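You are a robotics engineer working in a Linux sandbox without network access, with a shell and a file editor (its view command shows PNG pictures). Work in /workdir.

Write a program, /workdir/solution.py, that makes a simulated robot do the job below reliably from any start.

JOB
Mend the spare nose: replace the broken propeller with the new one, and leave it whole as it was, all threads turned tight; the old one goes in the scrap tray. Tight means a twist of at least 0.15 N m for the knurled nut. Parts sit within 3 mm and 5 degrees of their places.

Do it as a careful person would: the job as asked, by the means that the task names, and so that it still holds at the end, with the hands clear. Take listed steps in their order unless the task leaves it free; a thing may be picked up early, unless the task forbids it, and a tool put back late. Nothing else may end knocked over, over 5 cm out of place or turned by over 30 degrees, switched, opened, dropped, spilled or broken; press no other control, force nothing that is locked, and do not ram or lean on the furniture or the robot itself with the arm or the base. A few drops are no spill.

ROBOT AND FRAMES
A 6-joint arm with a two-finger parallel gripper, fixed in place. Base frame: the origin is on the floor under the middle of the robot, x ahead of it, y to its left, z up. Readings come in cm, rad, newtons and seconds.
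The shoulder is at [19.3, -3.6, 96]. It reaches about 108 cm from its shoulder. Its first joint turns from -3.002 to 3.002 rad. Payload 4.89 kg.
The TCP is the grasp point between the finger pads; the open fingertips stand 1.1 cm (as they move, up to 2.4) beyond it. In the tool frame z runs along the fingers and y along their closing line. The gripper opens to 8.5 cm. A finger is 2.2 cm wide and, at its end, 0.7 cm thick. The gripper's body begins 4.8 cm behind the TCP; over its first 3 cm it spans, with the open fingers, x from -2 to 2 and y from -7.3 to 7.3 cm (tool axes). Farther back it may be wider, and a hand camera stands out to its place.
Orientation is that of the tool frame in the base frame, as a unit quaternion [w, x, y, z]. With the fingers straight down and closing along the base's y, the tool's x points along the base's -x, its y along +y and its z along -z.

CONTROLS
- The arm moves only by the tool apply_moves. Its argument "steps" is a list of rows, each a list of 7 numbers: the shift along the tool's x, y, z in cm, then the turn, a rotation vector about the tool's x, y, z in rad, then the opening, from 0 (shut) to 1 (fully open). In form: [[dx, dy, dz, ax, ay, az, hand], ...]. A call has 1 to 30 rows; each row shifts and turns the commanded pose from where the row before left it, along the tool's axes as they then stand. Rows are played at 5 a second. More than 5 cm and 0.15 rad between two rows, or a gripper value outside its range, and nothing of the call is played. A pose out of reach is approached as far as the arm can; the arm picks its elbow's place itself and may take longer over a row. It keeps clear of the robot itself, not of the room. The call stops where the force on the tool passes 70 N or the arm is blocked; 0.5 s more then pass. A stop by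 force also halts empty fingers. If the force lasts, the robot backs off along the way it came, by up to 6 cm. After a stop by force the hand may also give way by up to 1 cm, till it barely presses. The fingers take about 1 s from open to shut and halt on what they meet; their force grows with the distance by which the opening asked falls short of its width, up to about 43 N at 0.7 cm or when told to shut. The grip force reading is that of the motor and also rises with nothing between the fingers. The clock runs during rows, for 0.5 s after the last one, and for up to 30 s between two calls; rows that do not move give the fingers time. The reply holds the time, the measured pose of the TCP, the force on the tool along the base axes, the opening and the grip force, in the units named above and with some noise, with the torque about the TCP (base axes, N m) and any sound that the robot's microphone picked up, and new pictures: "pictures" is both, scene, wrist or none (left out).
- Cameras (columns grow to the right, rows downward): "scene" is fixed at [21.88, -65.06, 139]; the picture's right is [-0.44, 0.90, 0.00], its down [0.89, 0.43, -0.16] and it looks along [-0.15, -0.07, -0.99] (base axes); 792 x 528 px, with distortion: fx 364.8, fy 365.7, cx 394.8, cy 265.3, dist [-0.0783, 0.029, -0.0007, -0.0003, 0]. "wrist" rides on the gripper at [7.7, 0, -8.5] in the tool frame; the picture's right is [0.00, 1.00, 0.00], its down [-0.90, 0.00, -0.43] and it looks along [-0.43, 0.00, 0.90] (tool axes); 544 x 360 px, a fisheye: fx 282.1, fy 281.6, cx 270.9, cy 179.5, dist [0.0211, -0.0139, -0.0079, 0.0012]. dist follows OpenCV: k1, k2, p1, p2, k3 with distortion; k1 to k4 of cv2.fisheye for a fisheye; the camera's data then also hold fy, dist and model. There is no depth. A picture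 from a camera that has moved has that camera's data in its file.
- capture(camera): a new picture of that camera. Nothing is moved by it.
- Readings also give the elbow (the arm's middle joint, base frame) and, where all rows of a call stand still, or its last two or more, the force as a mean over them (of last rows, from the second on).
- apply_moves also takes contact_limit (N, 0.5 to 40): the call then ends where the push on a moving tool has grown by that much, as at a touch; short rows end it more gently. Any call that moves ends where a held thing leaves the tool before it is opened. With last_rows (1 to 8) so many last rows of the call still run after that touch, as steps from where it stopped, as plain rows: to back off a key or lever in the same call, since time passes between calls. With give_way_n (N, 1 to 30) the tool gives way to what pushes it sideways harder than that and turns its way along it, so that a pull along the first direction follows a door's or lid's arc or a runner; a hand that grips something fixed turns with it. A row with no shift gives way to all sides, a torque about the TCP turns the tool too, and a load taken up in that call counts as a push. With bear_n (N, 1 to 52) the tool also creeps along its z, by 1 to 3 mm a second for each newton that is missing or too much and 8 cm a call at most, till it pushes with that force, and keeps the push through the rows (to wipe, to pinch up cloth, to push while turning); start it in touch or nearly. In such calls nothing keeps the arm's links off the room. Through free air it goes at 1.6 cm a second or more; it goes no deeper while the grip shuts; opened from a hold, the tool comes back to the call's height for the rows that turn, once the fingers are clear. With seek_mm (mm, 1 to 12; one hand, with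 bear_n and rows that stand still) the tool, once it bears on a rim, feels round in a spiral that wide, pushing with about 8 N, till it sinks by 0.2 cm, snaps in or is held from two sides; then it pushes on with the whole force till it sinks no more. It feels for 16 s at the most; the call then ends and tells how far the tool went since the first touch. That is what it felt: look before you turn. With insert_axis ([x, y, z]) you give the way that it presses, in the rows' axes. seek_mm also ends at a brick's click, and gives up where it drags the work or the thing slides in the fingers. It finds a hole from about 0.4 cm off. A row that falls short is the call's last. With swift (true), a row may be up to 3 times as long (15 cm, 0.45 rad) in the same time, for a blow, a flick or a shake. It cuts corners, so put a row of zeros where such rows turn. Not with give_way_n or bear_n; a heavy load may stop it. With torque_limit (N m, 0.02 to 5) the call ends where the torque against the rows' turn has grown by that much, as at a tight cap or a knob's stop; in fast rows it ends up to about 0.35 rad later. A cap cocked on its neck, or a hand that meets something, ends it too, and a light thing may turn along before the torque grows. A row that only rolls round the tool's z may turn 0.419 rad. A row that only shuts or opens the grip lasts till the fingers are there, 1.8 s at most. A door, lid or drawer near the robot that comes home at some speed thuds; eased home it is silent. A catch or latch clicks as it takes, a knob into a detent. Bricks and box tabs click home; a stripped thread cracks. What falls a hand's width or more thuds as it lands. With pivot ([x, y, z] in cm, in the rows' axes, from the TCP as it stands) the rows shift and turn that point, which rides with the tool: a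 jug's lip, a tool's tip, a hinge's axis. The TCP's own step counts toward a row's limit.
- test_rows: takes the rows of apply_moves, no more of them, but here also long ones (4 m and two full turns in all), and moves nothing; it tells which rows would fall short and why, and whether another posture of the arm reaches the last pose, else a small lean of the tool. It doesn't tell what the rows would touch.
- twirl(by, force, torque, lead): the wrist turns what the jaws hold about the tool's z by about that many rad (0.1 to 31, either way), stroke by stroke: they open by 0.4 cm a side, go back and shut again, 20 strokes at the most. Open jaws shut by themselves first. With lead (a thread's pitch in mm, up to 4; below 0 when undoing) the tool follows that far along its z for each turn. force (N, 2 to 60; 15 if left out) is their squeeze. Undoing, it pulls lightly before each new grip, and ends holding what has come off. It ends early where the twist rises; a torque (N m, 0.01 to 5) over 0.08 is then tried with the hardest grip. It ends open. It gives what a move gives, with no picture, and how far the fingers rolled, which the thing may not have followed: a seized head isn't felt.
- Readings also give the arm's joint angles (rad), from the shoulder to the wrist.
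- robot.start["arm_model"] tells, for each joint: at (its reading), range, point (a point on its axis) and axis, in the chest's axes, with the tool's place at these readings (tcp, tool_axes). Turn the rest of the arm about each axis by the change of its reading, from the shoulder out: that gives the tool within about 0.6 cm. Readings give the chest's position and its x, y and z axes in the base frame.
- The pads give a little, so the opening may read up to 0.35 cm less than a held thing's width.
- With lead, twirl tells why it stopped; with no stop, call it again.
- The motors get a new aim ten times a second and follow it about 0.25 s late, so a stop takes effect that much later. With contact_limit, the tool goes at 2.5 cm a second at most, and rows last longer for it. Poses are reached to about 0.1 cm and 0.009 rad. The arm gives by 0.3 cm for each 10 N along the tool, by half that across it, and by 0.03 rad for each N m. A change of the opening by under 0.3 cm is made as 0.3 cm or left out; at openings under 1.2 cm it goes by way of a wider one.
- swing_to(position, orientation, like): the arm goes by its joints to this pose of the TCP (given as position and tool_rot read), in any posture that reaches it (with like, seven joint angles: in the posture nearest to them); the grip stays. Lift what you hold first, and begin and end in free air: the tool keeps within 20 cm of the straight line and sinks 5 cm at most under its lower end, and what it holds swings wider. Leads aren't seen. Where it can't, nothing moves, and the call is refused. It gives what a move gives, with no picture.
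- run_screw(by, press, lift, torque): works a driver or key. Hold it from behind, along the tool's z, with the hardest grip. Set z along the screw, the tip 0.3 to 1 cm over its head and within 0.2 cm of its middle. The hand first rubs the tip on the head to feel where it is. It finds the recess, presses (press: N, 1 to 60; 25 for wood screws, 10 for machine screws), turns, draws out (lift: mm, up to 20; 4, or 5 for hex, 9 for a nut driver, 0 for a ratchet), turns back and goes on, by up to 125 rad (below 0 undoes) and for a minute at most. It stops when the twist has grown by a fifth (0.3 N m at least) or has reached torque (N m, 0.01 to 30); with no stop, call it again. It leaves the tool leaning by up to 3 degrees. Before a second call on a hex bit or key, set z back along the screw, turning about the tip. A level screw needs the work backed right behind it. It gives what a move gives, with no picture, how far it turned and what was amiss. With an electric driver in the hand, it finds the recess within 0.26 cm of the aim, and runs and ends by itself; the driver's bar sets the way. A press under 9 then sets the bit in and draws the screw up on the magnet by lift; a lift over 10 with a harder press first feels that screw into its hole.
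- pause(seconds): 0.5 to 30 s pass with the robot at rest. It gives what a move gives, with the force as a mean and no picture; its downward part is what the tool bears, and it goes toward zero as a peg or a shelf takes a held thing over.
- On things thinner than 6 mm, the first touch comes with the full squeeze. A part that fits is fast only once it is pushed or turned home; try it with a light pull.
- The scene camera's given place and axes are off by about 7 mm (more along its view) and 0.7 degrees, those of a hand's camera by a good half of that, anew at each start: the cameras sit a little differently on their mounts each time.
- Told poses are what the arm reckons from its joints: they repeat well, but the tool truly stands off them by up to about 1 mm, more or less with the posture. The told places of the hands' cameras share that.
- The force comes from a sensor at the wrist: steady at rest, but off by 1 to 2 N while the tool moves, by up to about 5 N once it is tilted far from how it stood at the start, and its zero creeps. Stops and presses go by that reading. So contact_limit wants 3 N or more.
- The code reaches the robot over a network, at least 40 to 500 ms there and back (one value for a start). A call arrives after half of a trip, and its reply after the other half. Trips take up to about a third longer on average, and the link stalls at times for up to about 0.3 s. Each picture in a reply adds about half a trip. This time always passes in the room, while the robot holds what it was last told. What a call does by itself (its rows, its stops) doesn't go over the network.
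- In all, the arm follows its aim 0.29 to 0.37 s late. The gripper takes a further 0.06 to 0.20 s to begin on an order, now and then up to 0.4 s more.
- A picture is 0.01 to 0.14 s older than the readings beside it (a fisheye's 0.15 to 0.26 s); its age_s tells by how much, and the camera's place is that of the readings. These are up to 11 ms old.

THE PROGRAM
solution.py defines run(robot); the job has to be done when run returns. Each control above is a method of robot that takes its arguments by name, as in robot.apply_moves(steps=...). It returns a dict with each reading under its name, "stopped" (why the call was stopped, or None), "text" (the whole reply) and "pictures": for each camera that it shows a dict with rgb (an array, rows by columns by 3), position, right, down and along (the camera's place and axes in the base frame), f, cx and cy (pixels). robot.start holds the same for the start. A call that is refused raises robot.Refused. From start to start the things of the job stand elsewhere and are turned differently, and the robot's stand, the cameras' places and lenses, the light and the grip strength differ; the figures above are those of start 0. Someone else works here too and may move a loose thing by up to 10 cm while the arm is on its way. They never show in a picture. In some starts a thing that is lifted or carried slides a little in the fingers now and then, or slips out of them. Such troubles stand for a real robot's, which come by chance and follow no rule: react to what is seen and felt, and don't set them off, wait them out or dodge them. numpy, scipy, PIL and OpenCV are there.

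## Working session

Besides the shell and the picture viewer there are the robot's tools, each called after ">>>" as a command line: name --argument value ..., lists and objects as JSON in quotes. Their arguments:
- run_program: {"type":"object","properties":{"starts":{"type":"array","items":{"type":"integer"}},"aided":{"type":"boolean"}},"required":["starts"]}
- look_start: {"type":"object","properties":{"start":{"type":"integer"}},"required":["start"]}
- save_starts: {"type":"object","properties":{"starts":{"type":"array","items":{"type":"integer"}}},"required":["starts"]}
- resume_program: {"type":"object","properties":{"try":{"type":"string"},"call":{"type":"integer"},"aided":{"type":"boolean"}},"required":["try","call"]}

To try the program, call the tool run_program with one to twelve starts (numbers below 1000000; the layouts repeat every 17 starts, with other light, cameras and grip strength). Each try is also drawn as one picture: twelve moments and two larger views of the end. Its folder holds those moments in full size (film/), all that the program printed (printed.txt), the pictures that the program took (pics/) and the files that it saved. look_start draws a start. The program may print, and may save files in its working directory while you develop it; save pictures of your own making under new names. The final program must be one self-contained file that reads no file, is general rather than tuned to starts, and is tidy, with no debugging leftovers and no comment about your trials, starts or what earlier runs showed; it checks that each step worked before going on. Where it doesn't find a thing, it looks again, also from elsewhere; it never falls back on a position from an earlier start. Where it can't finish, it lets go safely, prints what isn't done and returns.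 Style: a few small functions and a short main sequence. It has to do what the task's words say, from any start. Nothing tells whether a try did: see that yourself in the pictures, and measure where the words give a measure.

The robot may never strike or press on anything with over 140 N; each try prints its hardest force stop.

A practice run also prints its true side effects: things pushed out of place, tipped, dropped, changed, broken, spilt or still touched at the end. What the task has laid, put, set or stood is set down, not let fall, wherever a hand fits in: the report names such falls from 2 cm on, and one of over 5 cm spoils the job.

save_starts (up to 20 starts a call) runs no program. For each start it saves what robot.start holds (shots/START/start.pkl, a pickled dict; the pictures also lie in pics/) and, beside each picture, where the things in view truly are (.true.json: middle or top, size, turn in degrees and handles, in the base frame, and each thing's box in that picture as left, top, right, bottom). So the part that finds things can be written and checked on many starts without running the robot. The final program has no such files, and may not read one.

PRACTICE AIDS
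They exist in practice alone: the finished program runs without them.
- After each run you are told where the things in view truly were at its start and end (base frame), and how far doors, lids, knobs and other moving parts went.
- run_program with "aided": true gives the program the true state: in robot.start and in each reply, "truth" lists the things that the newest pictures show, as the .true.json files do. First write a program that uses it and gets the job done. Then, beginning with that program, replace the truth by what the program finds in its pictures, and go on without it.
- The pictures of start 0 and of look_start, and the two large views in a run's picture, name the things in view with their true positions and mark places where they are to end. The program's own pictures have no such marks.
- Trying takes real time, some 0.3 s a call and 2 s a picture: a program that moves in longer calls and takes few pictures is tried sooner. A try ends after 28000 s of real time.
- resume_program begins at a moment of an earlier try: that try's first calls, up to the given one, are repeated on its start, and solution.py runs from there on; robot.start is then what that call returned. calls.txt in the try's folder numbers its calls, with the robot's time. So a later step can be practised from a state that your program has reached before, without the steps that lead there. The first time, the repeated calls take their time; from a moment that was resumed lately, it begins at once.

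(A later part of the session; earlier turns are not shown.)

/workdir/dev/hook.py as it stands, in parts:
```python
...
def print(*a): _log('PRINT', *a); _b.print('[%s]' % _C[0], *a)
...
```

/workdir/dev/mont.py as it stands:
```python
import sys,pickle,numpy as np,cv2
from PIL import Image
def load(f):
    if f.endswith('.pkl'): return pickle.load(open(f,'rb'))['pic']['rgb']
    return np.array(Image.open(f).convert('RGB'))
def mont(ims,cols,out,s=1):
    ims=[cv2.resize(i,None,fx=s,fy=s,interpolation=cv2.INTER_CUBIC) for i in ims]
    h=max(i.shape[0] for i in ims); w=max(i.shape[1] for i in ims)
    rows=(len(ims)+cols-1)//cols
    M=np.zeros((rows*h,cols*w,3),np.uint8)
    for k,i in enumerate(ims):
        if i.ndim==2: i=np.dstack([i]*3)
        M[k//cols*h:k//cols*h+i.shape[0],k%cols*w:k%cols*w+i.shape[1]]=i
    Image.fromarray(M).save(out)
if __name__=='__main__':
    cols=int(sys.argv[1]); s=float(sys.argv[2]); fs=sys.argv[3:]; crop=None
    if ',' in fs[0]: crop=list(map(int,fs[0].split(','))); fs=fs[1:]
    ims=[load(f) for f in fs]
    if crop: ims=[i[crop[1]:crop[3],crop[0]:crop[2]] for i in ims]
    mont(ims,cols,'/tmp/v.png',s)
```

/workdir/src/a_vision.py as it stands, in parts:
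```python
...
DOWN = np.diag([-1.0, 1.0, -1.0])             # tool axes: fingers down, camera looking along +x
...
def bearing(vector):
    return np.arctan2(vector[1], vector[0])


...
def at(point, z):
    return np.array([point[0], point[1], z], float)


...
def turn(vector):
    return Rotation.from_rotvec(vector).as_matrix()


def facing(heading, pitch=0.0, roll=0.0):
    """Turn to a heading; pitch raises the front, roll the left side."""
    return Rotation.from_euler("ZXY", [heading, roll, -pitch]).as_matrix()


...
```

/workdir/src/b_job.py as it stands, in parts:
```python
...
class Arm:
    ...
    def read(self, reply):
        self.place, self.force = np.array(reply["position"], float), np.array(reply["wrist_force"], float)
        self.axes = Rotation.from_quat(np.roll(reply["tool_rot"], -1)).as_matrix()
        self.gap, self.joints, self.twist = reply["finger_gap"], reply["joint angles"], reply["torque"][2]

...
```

>>> run_program --starts '[315,319,321,322,323,324]' --aided true

```text
start 315: the program ran to its end; ended at 1282 s after 898 calls; force stops 0; side effects: none; picture: runs/058_start315/film.png
truly, at the start (base frame, cm): new propeller middle [27.5, -71.3, 76.5], turned -45.0 degrees; spinner cone middle [20.4, -85.5, 86.8], turned -135.0 degrees; broken propeller middle [19.5, -86.4, 83.9], turned -135.0 degrees; scrap tray top [1.2, -92.2, 74.4], turned -120.0 degrees
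truly, at the end (base frame, cm): new propeller middle [27.5, -71.3, 76.5], turned -45.0 degrees; thick washer middle [20.4, -85.5, 84.7], turned -125.0 degrees; knurled nut middle [20.4, -85.5, 85.6], turned -135.0 degrees; spinner cone middle [12.0, -89.1, 75.7], turned -113.0 degrees; broken propeller middle [19.6, -86.6, 83.9], turned -125.0 degrees; scrap tray top [1.2, -92.2, 74.4], turned -120.0 degrees; red tape gun middle [37.2, -62.1, 76.9], turned -43.0 degrees; scrap tray middle [1.2, -92.2, 75.3], turned -120.0 degrees
truly, parts that move: brown carton right wall turns from 90 (shut) to 0 (open) degrees: 2 at the start, 2 to 2 on the way, 2 at the end; brown carton right top flap turns from 90 (shut) to 0 (open) degrees: -0 at the start, -0 to -0 on the way, -0 at the end; brown carton right bottom flap turns from 90 (shut) to 0 (open) degrees: -0 at the start, -0 to -0 on the way, -0 at the end; brown carton back wall turns from 90 (shut) to 0 (open) degrees: 178 at the start, 178 to 178 on the way, 178 at the end; brown carton back top flap turns from 90 (shut) to 0 (open) degrees: 0 at the start, 0 to 0 on the way, 0 at the end; brown carton back bottom flap turns from 90 (shut) to 0 (open) degrees: 0 at the start, 0 to 0 on the way, 0 at the end
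[57] DROPPED spinner cone u -15.8 v -2.1 z [73.0, 80.0] tilt 119 yaw 167.0
[122] spinner cone: it slipped out of the fingers
[161] spinner cone: it slipped out of the fingers
[178] spinner cone: something is in the way of the hand
[211] spinner cone: something is in the way of the hand
[244] spinner cone: something is in the way of the hand
[296] spinner cone: it slipped out of the fingers
[329] spinner cone: something is in the way of the hand
[422]    recovered in 365 u -14.1 v -5.8 z [74.8, 79.3] tilt 0 yaw -55.0
[447] DROPPED spinner cone u -8.4 v -4.4 z [74.0, 78.5] tilt 0 yaw -106.0
[478]    recovered in 31 u -14.4 v -6.2 z [74.8, 79.3] tilt 0 yaw -91.0
[503] DROPPED spinner cone u -3.3 v -8.5 z [72.6, 78.7] tilt 119 yaw -113.0
[524] spinner cone: something is in the way of the fingers
[554] spinner cone: the arm did not get there
[584] spinner cone: the arm did not get there
[607] spinner cone: the arm did not get there
[630] spinner cone: the arm did not get there
[654] spinner cone: the arm did not get there
[678] spinner cone: the arm did not get there
[701] spinner cone: the arm did not get there
[724] spinner cone: the arm did not get there
[748] spinner cone: the arm did not get there
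[771] spinner cone: the arm did not get there
[795] spinner cone: the arm did not get there
[819] spinner cone: the arm did not get there
[842] spinner cone: the arm did not get there
[866] spinner cone: the arm did not get there
[890] spinner cone: the arm did not get there
[894] FAILED gave up on the spinner cone

start 319: the program ran to its end; ended at 589 s after 311 calls; force stops 0; side effects: prop spinner on the floor; picture: runs/058_start319/film.png
truly, at the start (base frame, cm): new propeller middle [24.0, -60.7, 76.5], turned -45.0 degrees; spinner cone middle [16.9, -74.9, 86.8], turned -135.0 degrees; broken propeller middle [15.9, -75.8, 83.9], turned -135.0 degrees; scrap tray top [-2.5, -84.4, 74.4], turned -139.0 degrees
truly, at the end (base frame, cm): new propeller middle [24.0, -60.7, 76.5], turned -45.0 degrees; knurled nut middle [16.9, -74.9, 85.6], turned -135.0 degrees; spinner cone middle [-56.5, -18.3, 2.3], turned 140.0 degrees; broken propeller middle [15.9, -75.8, 83.9], turned -135.0 degrees; scrap tray top [-2.5, -84.4, 74.4], turned -139.0 degrees; red tape gun middle [33.7, -51.5, 76.9], turned -43.0 degrees; scrap tray middle [-2.5, -84.4, 75.3], turned -139.0 degrees
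truly, parts that move: brown carton right top flap turns from 90 (shut) to 0 (open) degrees: -0 at the start, -0 to -0 on the way, -0 at the end; brown carton right wall turns from 90 (shut) to 0 (open) degrees: 2 at the start, 2 to 2 on the way, 2 at the end; brown carton right bottom flap turns from 90 (shut) to 0 (open) degrees: -0 at the start, -0 to -0 on the way, -0 at the end; brown carton back wall turns from 90 (shut) to 0 (open) degrees: 178 at the start, 178 to 178 on the way, 178 at the end; brown carton back top flap turns from 90 (shut) to 0 (open) degrees: 0 at the start, 0 to 0 on the way, 0 at the end; brown carton back bottom flap turns from 90 (shut) to 0 (open) degrees: 0 at the start, 0 to 0 on the way, 0 at the end; brown carton left bottom flap turns from 90 (shut) to 0 (open) degrees: 0 at the start, 0 to 0 on the way, 0 at the end; brown carton left wall turns from 90 (shut) to 0 (open) degrees: 2 at the start, 2 to 2 on the way, 2 at the end
[51] DROPPED spinner cone u -10.5 v -2.4 z [72.2, 79.2] tilt 120 yaw -175.0
[93] spinner cone: the arm did not get there
[135] spinner cone: the arm did not get there
[177] spinner cone: the arm did not get there
[219] spinner cone: the arm did not get there
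[261] spinner cone: the arm did not get there
[277] spinner cone: it slipped out of the fingers
[308] FAILED the spinner cone is nowhere to be seen

start 321: the program ran to its end; ended at 791 s after 432 calls; force stops 0; side effects: prop spinner on the floor; picture: runs/058_start321/film.png
truly, at the start (base frame, cm): new propeller middle [27.5, -71.4, 76.5], turned -45.0 degrees; spinner cone middle [20.4, -85.5, 86.8], turned -135.0 degrees; broken propeller middle [19.5, -86.4, 83.9], turned -135.0 degrees; scrap tray top [6.9, -97.5, 74.4], turned -130.0 degrees
truly, at the end (base frame, cm): new propeller middle [27.5, -71.4, 76.5], turned -45.0 degrees; knurled nut middle [20.4, -85.5, 85.6], turned -135.0 degrees; broken propeller middle [19.5, -86.4, 83.9], turned -135.0 degrees; scrap tray top [6.9, -97.5, 74.4], turned -130.0 degrees; red tape gun middle [37.2, -62.1, 76.9], turned -43.0 degrees; scrap tray middle [6.9, -97.5, 75.3], turned -130.0 degrees
truly, parts that move: brown carton left wall turns from 90 (shut) to 0 (open) degrees: 2 at the start, 2 to 2 on the way, 2 at the end; brown carton left top flap turns from 90 (shut) to 0 (open) degrees: 0 at the start, 0 to 0 on the way, 0 at the end; brown carton left bottom flap turns from 90 (shut) to 0 (open) degrees: 0 at the start, 0 to 0 on the way, 0 at the end; brown carton front top flap turns from 90 (shut) to 0 (open) degrees: 0 at the start, 0 to 0 on the way, 0 at the end; brown carton front bottom flap turns from 90 (shut) to 0 (open) degrees: 0 at the start, 0 to 0 on the way, 0 at the end; brown carton back wall turns from 90 (shut) to 0 (open) degrees: 178 at the start, 178 to 178 on the way, 178 at the end; brown carton back top flap turns from 90 (shut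) to 0 (open) degrees: 0 at the start, 0 to 0 on the way, 0 at the end; brown carton back bottom flap turns from 90 (shut) to 0 (open) degrees: 0 at the start, 0 to 0 on the way, 0 at the end
[69] DROPPED spinner cone u -8.6 v -0.5 z [72.4, 79.0] tilt 119 yaw -164.0
[85] spinner cone: something is in the way of the hand
[118] spinner cone: something is in the way of the hand
[151] spinner cone: something is in the way of the hand
[187] spinner cone: something is in the way of the hand
[228] spinner cone: it slipped out of the fingers
[363]    recovered in 294 u -14.5 v -6.5 z [74.8, 79.3] tilt 0 yaw 97.0
[388] DROPPED spinner cone u -30.5 v 56.5 z [-1.8, 5.2] tilt 119 yaw -28.0
[428] FAILED the spinner cone is nowhere to be seen

start 322: the program ran to its end; ended at 469 s after 225 calls; force stops 0; side effects: prop spinner on the floor; picture: runs/058_start322/film.png
truly, at the start (base frame, cm): new propeller middle [54.9, -26.0, 76.5], turned 0.0 degrees; spinner cone middle [59.9, -41.0, 86.8], turned -90.0 degrees; broken propeller middle [59.9, -42.3, 83.9], turned -90.0 degrees; scrap tray top [51.4, -59.2, 74.4], turned -97.0 degrees
truly, at the end (base frame, cm): new propeller middle [54.9, -26.0, 76.5], turned 0.0 degrees; knurled nut middle [59.9, -41.0, 85.6], turned -90.0 degrees; spinner cone middle [-9.8, -25.3, 1.7], turned 129.0 degrees; broken propeller middle [59.9, -42.3, 83.9], turned -91.0 degrees; scrap tray top [51.4, -59.2, 74.4], turned -97.0 degrees; red tape gun middle [55.3, -12.6, 76.9], turned 2.0 degrees; propeller leaflet middle [81.1, -44.9, 87.3], turned -83.0 degrees; scrap tray middle [51.4, -59.2, 75.3], turned -97.0 degrees
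truly, parts that move: brown carton right wall turns from 90 (shut) to 0 (open) degrees: 2 at the start, 2 to 2 on the way, 2 at the end; brown carton right top flap turns from 90 (shut) to 0 (open) degrees: -0 at the start, -0 to -0 on the way, -0 at the end; brown carton right bottom flap turns from 90 (shut) to 0 (open) degrees: -0 at the start, -0 to -0 on the way, -0 at the end; brown carton back wall turns from 90 (shut) to 0 (open) degrees: 178 at the start, 178 to 178 on the way, 178 at the end; brown carton back top flap turns from 90 (shut) to 0 (open) degrees: 0 at the start, 0 to 0 on the way, 0 at the end; brown carton back bottom flap turns from 90 (shut) to 0 (open) degrees: 0 at the start, 0 to 0 on the way, 0 at the end; brown carton front bottom flap turns from 90 (shut) to 0 (open) degrees: 0 at the start, 0 to 0 on the way, 0 at the end; brown carton left bottom flap turns from 90 (shut) to 0 (open) degrees: 0 at the start, 0 to 0 on the way, 0 at the end
[39] DROPPED spinner cone u 1.1 v -8.8 z [72.2, 79.2] tilt 119 yaw 70.0
[137]    recovered in 98 u -14.4 v -6.1 z [74.8, 79.3] tilt 0 yaw -58.0
[154] DROPPED spinner cone u -0.2 v -0.0 z [84.7, 89.2] tilt 0 yaw -58.0
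[181]    recovered in 27 u -14.5 v -6.2 z [74.8, 79.3] tilt 0 yaw -58.0
[198] DROPPED spinner cone u -69.9 v 15.5 z [-1.8, 5.2] tilt 119 yaw 129.0
[222] FAILED the spinner cone is nowhere to be seen

start 323: the program ran to its end; ended at 1254 s after 940 calls; force stops 0; side effects: none; picture: runs/058_start323/film.png
truly, at the start (base frame, cm): new propeller middle [27.5, -64.3, 76.5], turned -45.0 degrees; spinner cone middle [20.4, -78.4, 86.8], turned -135.0 degrees; broken propeller middle [19.5, -79.4, 83.9], turned -135.0 degrees; scrap tray top [0.9, -84.6, 74.4], turned -109.0 degrees; red tape gun middle [37.2, -55.1, 76.9], turned -43.0 degrees; brown carton right wall middle [48.7, -39.6, 74.4], turned to 2.0 degrees (shut 90.0, open 0.0); brown carton back wall middle [50.7, -37.6, 75.0], turned to 178.0 degrees (shut 90.0, open 0.0); brown carton back bottom flap middle [45.1, -32.0, 75.0], turned to 0.0 degrees (shut 90.0, open 0.0); brown carton right top flap middle [54.0, -44.9, 74.4], turned to -0.0 degrees (shut 90.0, open 0.0); brown carton back top flap middle [56.3, -43.2, 75.0], turned to 0.0 degrees (shut 90.0, open 0.0)
truly, at the end (base frame, cm): new propeller middle [27.5, -64.3, 76.5], turned -45.0 degrees; knurled nut middle [20.4, -78.4, 85.6], turned -135.0 degrees; spinner cone middle [6.7, -71.6, 76.5], turned 14.0 degrees; broken propeller middle [19.5, -79.4, 83.9], turned -135.0 degrees; scrap tray top [0.9, -84.6, 74.4], turned -109.0 degrees; red tape gun middle [37.2, -55.1, 76.9], turned -43.0 degrees; scrap tray middle [0.9, -84.6, 75.3], turned -109.0 degrees
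truly, parts that move: brown carton right wall turns from 90 (shut) to 0 (open) degrees: 2 at the start, 2 to 2 on the way, 2 at the end; brown carton back wall turns from 90 (shut) to 0 (open) degrees: 178 at the start, 178 to 178 on the way, 178 at the end; brown carton back bottom flap turns from 90 (shut) to 0 (open) degrees: 0 at the start, 0 to 0 on the way, 0 at the end; brown carton right top flap turns from 90 (shut) to 0 (open) degrees: -0 at the start, -0 to -0 on the way, -0 at the end; brown carton back top flap turns from 90 (shut) to 0 (open) degrees: 0 at the start, 0 to 0 on the way, 0 at the end; brown carton right bottom flap turns from 90 (shut) to 0 (open) degrees: -0 at the start, -0 to -0 on the way, -0 at the end
[52] DROPPED spinner cone u -14.6 v -3.0 z [74.8, 79.3] tilt 0 yaw -136.0
[86]    recovered in 34 u -14.5 v -6.2 z [74.8, 79.3] tilt 0 yaw 164.0
[111] DROPPED spinner cone u -10.4 v -1.7 z [72.5, 78.9] tilt 119 yaw -158.0
[153] spinner cone: the arm did not get there
[204] spinner cone: the arm did not get there
[257] spinner cone: the arm did not get there
[308] spinner cone: the arm did not get there
[359] spinner cone: the arm did not get there
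[412] spinner cone: the arm did not get there
[463] spinner cone: the arm did not get there
[514] spinner cone: the arm did not get there
[567] spinner cone: the arm did not get there
[618] spinner cone: the arm did not get there
[669] spinner cone: the arm did not get there
[720] spinner cone: the arm did not get there
[771] spinner cone: the arm did not get there
[822] spinner cone: the arm did not get there
[873] spinner cone: the arm did not get there
[924] spinner cone: the arm did not get there
[924] FAILED gave up on the spinner cone

start 324: the program ran to its end; ended at 1001 s after 486 calls; force stops 0; side effects: none; picture: runs/058_start324/film.png
truly, at the start (base frame, cm): new propeller middle [31.0, -53.7, 76.5], turned -45.0 degrees; spinner cone middle [24.0, -67.8, 86.8], turned -135.0 degrees; broken propeller middle [23.0, -68.8, 83.9], turned -135.0 degrees; scrap tray top [9.8, -77.5, 74.4], turned -114.0 degrees
truly, at the end (base frame, cm): new propeller middle [31.0, -53.7, 76.5], turned -45.0 degrees; knurled nut middle [24.0, -67.8, 85.6], turned -135.0 degrees; spinner cone middle [8.2, -61.4, 76.5], turned -171.0 degrees; broken propeller middle [23.0, -68.8, 83.9], turned -135.0 degrees; scrap tray top [9.8, -77.5, 74.4], turned -114.0 degrees; red tape gun middle [40.8, -44.4, 76.9], turned -43.0 degrees; scrap tray middle [9.8, -77.5, 75.3], turned -114.0 degrees; propeller leaflet middle [43.2, -86.0, 87.3], turned -136.0 degrees
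truly, parts that move: brown carton right top flap turns from 90 (shut) to 0 (open) degrees: -0 at the start, -0 to -0 on the way, -0 at the end; brown carton right wall turns from 90 (shut) to 0 (open) degrees: 2 at the start, 2 to 2 on the way, 2 at the end; brown carton right bottom flap turns from 90 (shut) to 0 (open) degrees: -0 at the start, -0 to -0 on the way, -0 at the end; brown carton back wall turns from 90 (shut) to 0 (open) degrees: 178 at the start, 178 to 178 on the way, 178 at the end; brown carton back top flap turns from 90 (shut) to 0 (open) degrees: 0 at the start, 0 to 0 on the way, 0 at the end; brown carton back bottom flap turns from 90 (shut) to 0 (open) degrees: 0 at the start, 0 to 0 on the way, 0 at the end
[50] DROPPED spinner cone u -10.2 v -5.6 z [72.9, 78.7] tilt 101 yaw -107.0
[108]    recovered in 58 u -14.4 v -6.1 z [74.8, 79.3] tilt 0 yaw 35.0
[127] DROPPED spinner cone u -12.3 v -12.4 z [72.2, 79.2] tilt 119 yaw -28.0
[192]    recovered in 65 u -14.5 v -6.1 z [74.8, 79.3] tilt 0 yaw 173.0
[210] DROPPED spinner cone u -8.4 v 0.2 z [72.4, 79.0] tilt 119 yaw -85.0
[221] spinner cone: something is in the way of the hand
[246] spinner cone: something is in the way of the hand
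[271] spinner cone: something is in the way of the hand
[296] spinner cone: something is in the way of the hand
[351] spinner cone: the arm did not get there
[394] spinner cone: the arm did not get there
[437] spinner cone: the arm did not get there
[480] spinner cone: the arm did not get there
[483] FAILED gave up on the spinner cone
```

```bash
cd /workdir; for s in 315 319 323 324; do echo == $s; grep -n -m2 -B7 "PRINT spinner cone: the arm did not" runs/058_start$s/log.txt | tail -n 9 | cut -c1-270; done
```

```text
== 315
--
542-  test would fall short: row 1 (row 1: joint 3 at its end (1 is at the shoulder); short by 8.6 cm and 0.209 rad; no c
543-  test would fall short: row 1 (row 1: joint 3 at its end (1 is at the shoulder); short by 7.1 cm and 0.192 rad; no c
544-  test would fall short: row 1 (row 1: joint 3 at its end (1 is at the shoulder); short by 5.3 cm and 0.14 rad; no cl
545-  test would fall short: row 1 (row 1: joint 3 at its end (1 is at the shoulder); short by 1.8 cm and 0.052 rad; no c
546-  #582 apply 876.8 [13.36, -86.11, 83.84] [0.4, 0.6, -0.2] 0.05 0.0 q7 -2.5 {'contact_limit': 10}
547-  #583 apply 878.7 [13.72, -87.56, 82.49] [0.1, 1.1, 0.1] 0.03 0.0 q7 -2.5 {'contact_limit': 5} out of reach, approached as far as the arm can: row 5 (row 5: joint 3 at its end (1 is at the shoulder); short by 0.4 cm and 0.0 rad)
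548-  #584 apply 879.8 [13.82, -87.77, 82.15] [-0.4, 1.1, -0.6] 0.01 0.0 q7 -2.5 {'contact_limit': 5} out of reach, approached as far as the arm can: row 2 (row 2: joint 3 at its end (1 is at the shoulder); short by 0.6 cm and 0.0 rad)
549:PRINT spinner cone: the arm did not get there
== 319
--
150-BEST_STANCE spinner cone {'liked': 0.45}
151- -> best_stance (np.float64(-0.3593883105626673), 0.45)
152-GRASP spinner cone [  2.32 -69.13  75.41] [-0.36  0.45] 
153-  #132 apply 244.1 [2.31, -69.1, 92.84] [-0.5, 1.0, 0.4] -0.01 5.44 q7 1.5 
154-  #133 apply 249.7 [-1.2, -67.85, 92.87] [0.0, 0.2, 0.3] 0.0 5.44 q7 -1.5 
155-  #134 apply 252.4 [-1.18, -67.81, 89.25] [-0.6, 0.0, 0.5] 0.02 5.44 q7 -1.6 {'contact_limit': 10} out of reach, approached as far as the arm can: row 9 (row 9: the arm would meet the robot's body; short by 0.5 cm and 0.035 rad)
156-  #135 apply 253.4 [-1.18, -67.81, 89.25] [-0.5, 0.2, 0.3] 0.01 5.44 q7 -1.6 {'contact_limit': 10} out of reach, approached as far as the arm can: row 1 (row 1: the arm would meet the robot's body; short by 0.5 cm and 0.035 rad)
157:PRINT spinner cone: the arm did not get there
== 323
--
172-  test would fall short: row 3 (row 3: the arm would meet the robot's body; short by 2.9 cm and 0.262 rad; another po
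173-LOWER [  7.24 -72.63  76.52] 
174-  #200 apply 297.2 [-1.13, -71.84, 92.79] [-0.8, 1.2, -0.3] 0.0 3.89 q7 1.4 
175-  test would fall short: row 1, 2 (row 1: the arm would meet the robot's body; short by 0.7 cm and 0.07 rad; another 
176-  test would fall short: row 1, 2 (row 1: the arm would meet the robot's body; short by 1.3 cm and 0.14 rad; another 
177-  #203 apply 300.0 [-1.04, -70.54, 89.59] [0.0, 0.4, -1.0] 0.02 3.89 q7 1.2 {'contact_limit': 10} out of reach, approached as far as the arm can: row 8 (row 8: the arm would meet the robot's body; short by 0.5 cm and 0.052 rad)
178-  #204 apply 301.0 [-1.04, -70.54, 89.6] [-0.2, 0.2, -1.3] 0.04 3.89 q7 1.2 {'contact_limit': 10} out of reach, approached as far as the arm can: row 1 (row 1: the arm would meet the robot's body; short by 0.5 cm and 0.052 rad)
179:PRINT spinner cone: the arm did not get there
== 324
--
477-BEST_STANCE spinner cone {'liked': 0.45}
478- -> best_stance (np.float64(-0.39061545715678114), 0.45)
479-GRASP spinner cone [  9.25 -62.03  75.43] [-0.39  0.45] 
480-  #391 apply 833.0 [9.43, -62.05, 92.92] [0.0, 1.6, -0.6] -0.02 5.43 q7 1.5 
481-  #392 apply 838.1 [5.87, -60.61, 92.92] [-0.4, 1.2, -0.1] -0.01 5.43 q7 -1.4 
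482-  #393 apply 840.9 [5.84, -60.56, 88.96] [0.7, 1.5, 1.3] -0.05 5.43 q7 -1.5 {'contact_limit': 10} out of reach, approached as far as the arm can: row 10 (row 10: the arm would meet the robot's body; short by 0.5 cm and 0.035 rad)
483-  #394 apply 841.8 [5.85, -60.56, 88.96] [0.4, 1.4, 0.6] -0.05 5.43 q7 -1.5 {'contact_limit': 10} out of reach, approached as far as the arm can: row 1 (row 1: the arm would meet the robot's body; short by 0.5 cm and 0.035 rad)
484:PRINT spinner cone: the arm did not get there
```

```bash
cd /workdir; ls runs/058_start323/ | head; ls runs/058_start323/pics | head -3; python3 dev/mont.py 3 1 runs/058_start323/pics/*_wrist.png 2>/dev/null | head -1; python3 - <<'E'
import pickle,cv2,numpy as np
ims=[]
for s in (323,322,315):
    for k in (5,6,7):
        p=pickle.load(open(f'/workdir/runs/058_start{s}/{k:03d}.pkl','rb'))['pic']['rgb']; ims.append(cv2.resize(p,(544,360)))
cv2.imwrite('/tmp/v.png',np.vstack([np.hstack(ims[i:i+3]) for i in (0,3,6)])[...,::-1])
E
```

```text
001.pkl
002.pkl
003.pkl
004.pkl
005.pkl
006.pkl
007.pkl
008.pkl
009.pkl
010.pkl
000_scene.json
000_scene.png
000_wrist.json
```

View /workdir/runs/058_start323/film.png

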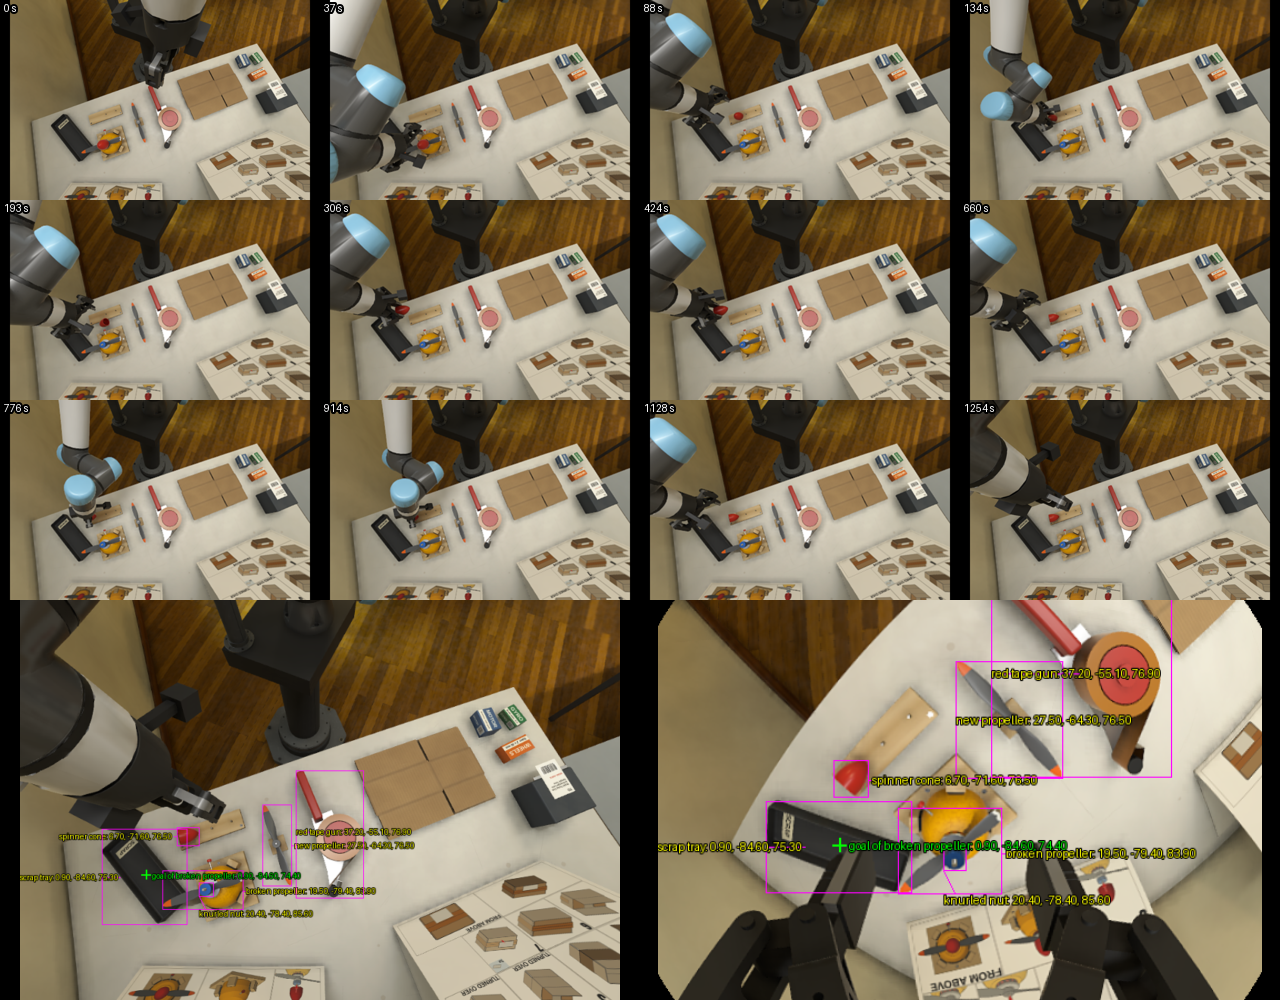

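```bash
cd /workdir; cat > /tmp/ik.py <<'E'
import pickle,numpy as np,sys
sys.path.insert(0,'/workdir')
exec(open('/workdir/src/a_vision.py').read())
np.set_printoptions(precision=1,suppress=True,linewidth=200)
st=pickle.load(open('shots/0/start.pkl','rb')); m=st['arm_model']; ch=np.array(st['chest position'])
print(m['range'], np.array(m['point']), np.array(m['axis']))
def fk(q):
    pts=[np.array(p,float) for p in m['point']]+[np.array(m['tcp'],float)]; axes=np.array(m['tool_axes']).T
    for k in reversed(range(7)):
        R=turn(np.array(m['axis'][k])*(q[k]-m['at'][k]))
        for j in range(k+1,8): pts[j]=m['point'][k]+R@(pts[j]-m['point'][k])
        axes=R@axes
    return np.array(pts)+ch,axes
def ik(p,A,q0):
    def f(x):
        q=np.insert(x,2,0); P,B=fk(q); return np.r_[P[-1]-p,20*Rotation.from_matrix(B.T@A).as_rotvec()]
    r=least_squares(f,np.delete(q0,2)); return np.insert(r.x,2,0),r.cost
base=at(ch+m['point'][0],0)
for P in ([5.7,-72.6,78],[5.7,-79.7,78],[45.5,-47,78]):
  P=np.array(P); out=bearing(P-base)-0.17; print(P)
  for aside in (-2.4,-2,-1.5,-1.1,1.5,1.8,2.1,2.4,2.7,3.0):
    q=np.array([bearing(P-base),0.5,0,1.3,1.2,1.57,0.0])
    for t in np.linspace(0,1,6): q,c=ik(P,facing(out+aside,-1.1*t)@DOWN,q if t else q-[0,0,0,0,0,0,aside])
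    print(aside, np.round(c,2), np.array2string(q,precision=2), 'z', fk(q)[0][3:,2])
E
python3 /tmp/ik.py
```

```text
[[-2.96706, 2.96706], [-1.65806, 1.95477], [0.0, 0.0], [0.03491, 2.86234], [-1.15192, 4.76475], [-2.96706, 2.96706], [-3.05433, 3.05433]] [[  6.    0.    0. ]
 [ 19.3  -3.6   0. ]
 [ 19.3  -3.6   0. ]
 [  6.7   0.   42.5]
 [ -3.5 -37.5  37.1]
 [  8.8 -40.8  37.1]
 [  6.1 -50.4  27.2]] [[ 0.   0.   1. ]
 [ 1.  -0.3  0. ]
 [ 0.   0.   0. ]
 [ 1.  -0.3  0. ]
 [-1.   0.3  0. ]
 [ 0.3  1.  -0. ]
 [-0.  -0.  -1. ]]
[  5.7 -72.6  78. ]
-2.4 0.0 [-2.03  0.99  0.    1.85  3.64  0.7   2.5 ] z [119.3  81.8  81.8  84.4  78. ]
-2 0.0 [-2.08  0.92  0.    1.75  2.85  0.48  1.79] z [121.9  87.1  87.1  84.4  78. ]
-1.5 0.0 [-2.05  0.96  0.    1.33  1.65  0.6   0.85] z [120.5  94.9  94.9  84.4  78. ]
-1.1 0.0 [-2.    1.15  0.    0.85  1.09  0.84  0.48] z [113.3  96.9  96.9  84.4  78. ]
1.5 0.0 [-1.48  1.1   0.    1.03  1.56  2.57 -0.91] z [115.3  94.4  94.4  84.4  78. ]
1.8 0.0 [-1.46  1.02  0.    1.36  2.27  2.67 -1.45] z [118.3  90.   90.   84.4  78. ]
2.1 0.0 [-1.47  1.04  0.    1.53  3.03  2.61 -2.09] z [117.5  84.5  84.5  84.4  78. ]
2.4 0.0 [-1.51  1.05  0.    1.65  3.54  2.4  -2.55] z [117.   81.6  81.6  84.4  78. ]
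2.7 0.0 [-1.59  1.04  0.    1.77  3.83  2.09 -2.84] z [117.5  80.5  80.5  84.4  78. ]
3.0 0.0 [-1.71  1.02  0.    1.86  3.98  1.73 -3.06] z [118.1  80.1  80.1  84.4  78. ]
[  5.7 -79.7  78. ]
-2.4 0.0 [-1.98  1.06  0.    1.62  3.52  0.74  2.55] z [116.7  81.6  81.6  84.4  78. ]
-2 0.0 [-2.03  1.02  0.    1.5   2.81  0.49  1.89] z [118.2  86.2  86.2  84.4  78. ]
-1.5 0.0 [-2.01  1.1   0.    1.04  1.56  0.57  0.91] z [115.3  94.4  94.4  84.4  78. ]
-1.1 0.0 [-1.96  1.46  0.    0.21  0.77  0.81  0.5 ] z [100.6  96.8  96.8  84.4  78. ]
1.5 0.0 [-1.49  1.3   0.    0.61  1.34  2.57 -0.93] z [107.4  94.3  94.3  84.4  78. ]
1.8 0.0 [-1.47  1.15  0.    1.06  2.13  2.67 -1.48] z [113.3  89.8  89.8  84.4  78. ]
2.1 0.0 [-1.48  1.14  0.    1.27  2.89  2.61 -2.11] z [113.6  84.4  84.4  84.4  78. ]
2.4 0.0 [-1.52  1.14  0.    1.41  3.38  2.39 -2.56] z [113.9  81.5  81.5  84.4  78. ]
2.7 0.0 [-1.59  1.11  0.    1.54  3.67  2.09 -2.84] z [115.   80.5  80.5  84.4  78. ]
3.0 0.0 [-1.69  1.08  0.    1.64  3.82  1.75 -3.05] z [115.9  80.1  80.1  84.4  78. ]
[ 45.5 -47.   78. ]
-2.4 0.0 [-1.44  0.92  0.    2.19  3.8   0.63  2.36] z [121.8  82.6  82.6  84.4  78. ]
-2 0.0 [-1.48  0.76  0.    2.09  2.84  0.47  1.56] z [126.7  89.1  89.1  84.4  78. ]
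-1.5 0.0 [-1.43  0.78  0.    1.7   1.75  0.65  0.74] z [126.3  95.6  95.6  84.4  78. ]
-1.1 0.0 [-1.36  0.91  0.    1.35  1.31  0.89  0.43] z [122.1  97.1  97.1  84.4  78. ]
1.5 0.0 [-0.76  0.89  0.    1.49  1.78  2.56 -0.89] z [122.8  94.6  94.6  84.4  78. ]
1.8 0.0 [-0.74  0.86  0.    1.74  2.45  2.67 -1.41] z [123.8  90.4  90.4  84.4  78. ]
2.1 0.0 [-0.75  0.92  0.    1.88  3.23  2.62 -2.06] z [121.8  84.8  84.8  84.4  78. ]
2.4 0.0 [-0.8   0.97  0.    1.98  3.77  2.41 -2.54] z [120.1  81.6  81.6  84.4  78. ]
2.7 0.0 [-0.9   0.98  0.    2.09  4.09  2.09 -2.85] z [119.6  80.5  80.4  84.4  78. ]
3.0 0.0 [-1.04  0.99  0.    2.18  4.26  1.7  -3.08] z [119.3  80.1  80.1  84.4  78. ]
```

```bash
cd /workdir; awk '/DROPPED spinner cone u -8.4 v 0.2/{f=1} f' runs/058_start324/log.txt | grep -v "pic \|^  test" | sed -n 1,75p | cut -c1-150
```

```text
PRINT DROPPED spinner cone u -8.4 v 0.2 z [72.4, 79.0] tilt 119 yaw -85.0
SIGHT spinner cone [ 14.   -64.36  73.95] 
  #211 apply 425.0 [13.99, -64.32, 92.85] [0.4, 0.2, 0.5] 0.0 8.51 q7 -1.6 
  #213 apply 430.6 [18.86, -61.46, 92.95] [-0.6, 0.8, 0.3] -0.02 8.51 q7 1.5 
  #215 apply 436.4 [18.85, -61.5, 92.86] [-0.7, 0.9, 0.6] 0.0 8.51 q7 -1.6 
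 -> sight [ 18.62 -61.28  74.64] [0. 0. 0.]
    truth [18.3, -61.8, 75.7] [72.4, 79.0] -85.0 119
FIT_SHAPE ['red' '1.85' '4.25' '3' '2.08' '1.0' '1.1' '0.6'] [ 18.62 -61.28  76.04] 
 -> fit_shape (array([ 19.34, -60.12,  76.84]), np.float64(1.0492645206715154), 2.08)
BEST_STANCE spinner cone {'liked': 0.45}
 -> best_stance (np.float64(4.190857174261309), 0.25)
GRASP spinner cone [ 18.91 -60.87  74.95] [4.19 0.25] 
  #218 apply 438.8 [18.85, -61.5, 92.87] [-0.8, 1.0, 0.9] 0.0 5.43 q7 -1.6 
  #219 apply 442.9 [19.81, -59.22, 93.03] [-0.9, 0.6, -0.1] -0.01 5.43 q7 0.5 
  #220 apply 447.1 [19.86, -59.29, 85.27] [0.8, 0.0, 1.0] -0.02 5.43 q7 0.6 {'contact_limit': 10}
  #221 apply 450.6 [19.17, -60.54, 79.73] [0.2, 0.3, 1.1] 0.01 5.43 q7 0.6 {'contact_limit': 5}
PRINT spinner cone: something is in the way of the hand
  #222 apply 452.4 [19.06, -60.54, 79.67] [-3.3, -0.5, -0.6] -0.03 6.59 q7 0.6 
  #223 apply 455.1 [19.63, -59.68, 83.54] [0.0, 0.2, 1.2] 0.02 6.63 q7 0.6 
  #224 apply 456.7 [19.67, -59.67, 93.04] [0.3, 0.8, 0.5] -0.03 6.63 q7 0.5 
SIGHT spinner cone [ 18.62 -61.28  74.64] 
  #225 apply 460.8 [18.61, -61.3, 93.05] [-0.2, 0.0, -0.3] -0.03 8.51 q7 -1.6 
  #227 apply 466.6 [18.6, -61.29, 93.05] [-0.3, -0.5, 0.1] -0.02 8.51 q7 1.5 
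 -> sight [ 18.61 -61.33  74.6 ] [0. 0. 0.]
    truth [18.3, -61.8, 75.7] [72.4, 79.0] -85.0 119
PUSH_CLEAR spinner cone 
  #229 apply 469.4 [18.6, -61.29, 93.06] [0.2, -0.2, 0.0] -0.02 0.0 q7 1.5 
  #230 apply 473.7 [13.94, -63.06, 92.88] [0.0, 0.5, 0.6] -0.01 0.0 q7 -0.9 
  #231 apply 478.5 [13.87, -63.04, 83.82] [0.1, 0.5, 1.7] -0.02 0.0 q7 -0.9 {'contact_limit': 10}
  #232 apply 481.8 [15.07, -64.05, 78.02] [-0.1, 1.2, 1.0] 0.0 0.0 q7 -0.9 {'contact_limit': 5}
  #233 apply 484.8 [16.42, -62.8, 78.07] [0.5, 0.6, 0.6] -0.03 0.0 q7 -0.9 {'contact_limit': 4}
  #234 apply 487.5 [15.73, -62.1, 81.87] [0.0, 0.7, 0.7] -0.02 0.0 q7 -0.9 
  #235 apply 489.1 [15.64, -61.99, 92.99] [-0.4, 0.5, -0.5] 0.0 0.0 q7 -0.8 
 -> push_clear True
SIGHT spinner cone [ 21.45 -58.51  74.6 ] 
  #236 apply 491.4 [21.5, -58.52, 92.94] [-0.9, 0.8, 0.7] 0.0 8.51 q7 -1.6 
  #238 apply 497.2 [19.14, -60.62, 92.92] [0.2, 0.3, 0.1] 0.0 8.51 q7 1.5 
  #240 apply 503.0 [19.17, -60.64, 92.95] [-0.4, 0.6, 0.4] 0.0 8.51 q7 -1.6 
 -> sight [ 19.12 -60.5   74.55] [0. 0. 0.]
    truth [18.8, -61.1, 75.7] [72.4, 78.9] -85.0 119
FIT_SHAPE ['red' '1.85' '4.25' '3' '2.08' '1.0' '1.1' '0.6'] [ 19.12 -60.5   75.95] 
 -> fit_shape (array([ 19.81, -59.4 ,  76.71]), np.float64(1.071144915110728), 2.08)
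BEST_STANCE spinner cone {'liked': 0.45}
 -> best_stance (np.float64(4.212737568700521), 0.25)
GRASP spinner cone [ 19.39 -60.17  74.83] [4.21 0.25] 
  #243 apply 505.2 [19.17, -60.64, 92.96] [-0.6, 0.4, 0.6] 0.0 5.43 q7 -1.6 
  #244 apply 509.4 [20.19, -58.52, 92.91] [-0.5, -0.1, 0.3] -0.01 5.43 q7 0.5 
  #245 apply 513.5 [20.38, -58.58, 85.16] [-0.3, 0.0, 0.9] 0.03 5.43 q7 0.6 {'contact_limit': 10}
  #246 apply 517.1 [19.59, -59.78, 79.72] [-0.5, 0.4, 1.9] 0.03 5.43 q7 0.5 {'contact_limit': 5}
PRINT spinner cone: something is in the way of the hand
  #247 apply 518.9 [19.53, -59.74, 79.63] [-2.6, 0.9, -0.3] -0.01 6.63 q7 0.5 
  #248 apply 521.6 [20.06, -58.87, 83.53] [-0.8, -0.3, 0.5] 0.02 6.63 q7 0.5 
  #249 apply 523.2 [20.09, -58.84, 92.98] [0.0, 0.0, 0.1] -0.01 6.63 q7 0.5 
SIGHT spinner cone [ 19.12 -60.5   74.55] 
  #250 apply 527.4 [19.18, -60.54, 93.03] [0.3, 0.6, 0.6] 0.0 8.51 q7 -1.6 
  #252 apply 533.1 [19.18, -60.55, 93.03] [-0.6, 0.5, -0.4] -0.01 8.51 q7 1.5 
 -> sight [ 19.09 -60.49  74.63] [0. 0. 0.]
    truth [18.8, -61.1, 75.7] [72.4, 78.9] -85.0 119
PUSH_CLEAR spinner cone 
  #254 apply 535.9 [19.18, -60.55, 93.04] [-0.3, 0.1, 0.0] -0.01 0.0 q7 1.5 
  #255 apply 540.2 [14.38, -62.17, 92.87] [0.7, 1.0, 0.7] 0.0 0.0 q7 -0.9 
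  #256 apply 545.0 [14.39, -62.24, 83.8] [0.4, 1.0, 0.8] -0.01 0.0 q7 -0.9 {'contact_limit': 10}
  #257 apply 548.4 [15.46, -63.18, 77.95] [0.2, 0.5, 1.0] 0.01 0.0 q7 -0.9 {'contact_limit': 5}
  #258 apply 551.2 [16.84, -61.96, 78.01] [0.0, 0.5, 0.8] -0.01 0.0 q7 -0.9 {'contact_limit': 4}
  #259 apply 554.0 [16.08, -61.2, 81.89] [0.4, 0.8, 0.1] -0.02 0.0 q7 -0.9 
  #260 apply 555.5 [16.21, -61.25, 92.98] [-1.0, 0.6, 0.4] -0.01 0.0 q7 -0.8 
 -> push_clear True
SIGHT spinner cone [ 21.93 -57.67  74.63] 
  #261 apply 557.9 [21.84, -57.66, 92.95] [-0.7, 0.5, 0.4] -0.02 8.47 q7 -1.6 
  #263 apply 563.6 [19.74, -60.09, 92.92] [-0.3, 0.4, -0.5] -0.01 8.47 q7 1.5 
  #265 apply 569.4 [19.78, -60.11, 92.9] [-0.5, 0.7, 0.5] 0.0 8.47 q7 -1.6 
 -> sight [ 19.62 -60.03  74.55] [0. 0. 0.]
    truth [19.4, -60.6, 75.7] [72.4, 78.9] -84.0 119
FIT_SHAPE ['red' '1.85' '4.25' '3' '2.08' '1.0' '1.1' '0.6'] [ 19.62 -60.03  75.95] 
 -> fit_shape (array([ 20.28, -58.88,  76.75]), np.float64(1.0846437950828325), 2.08)
```

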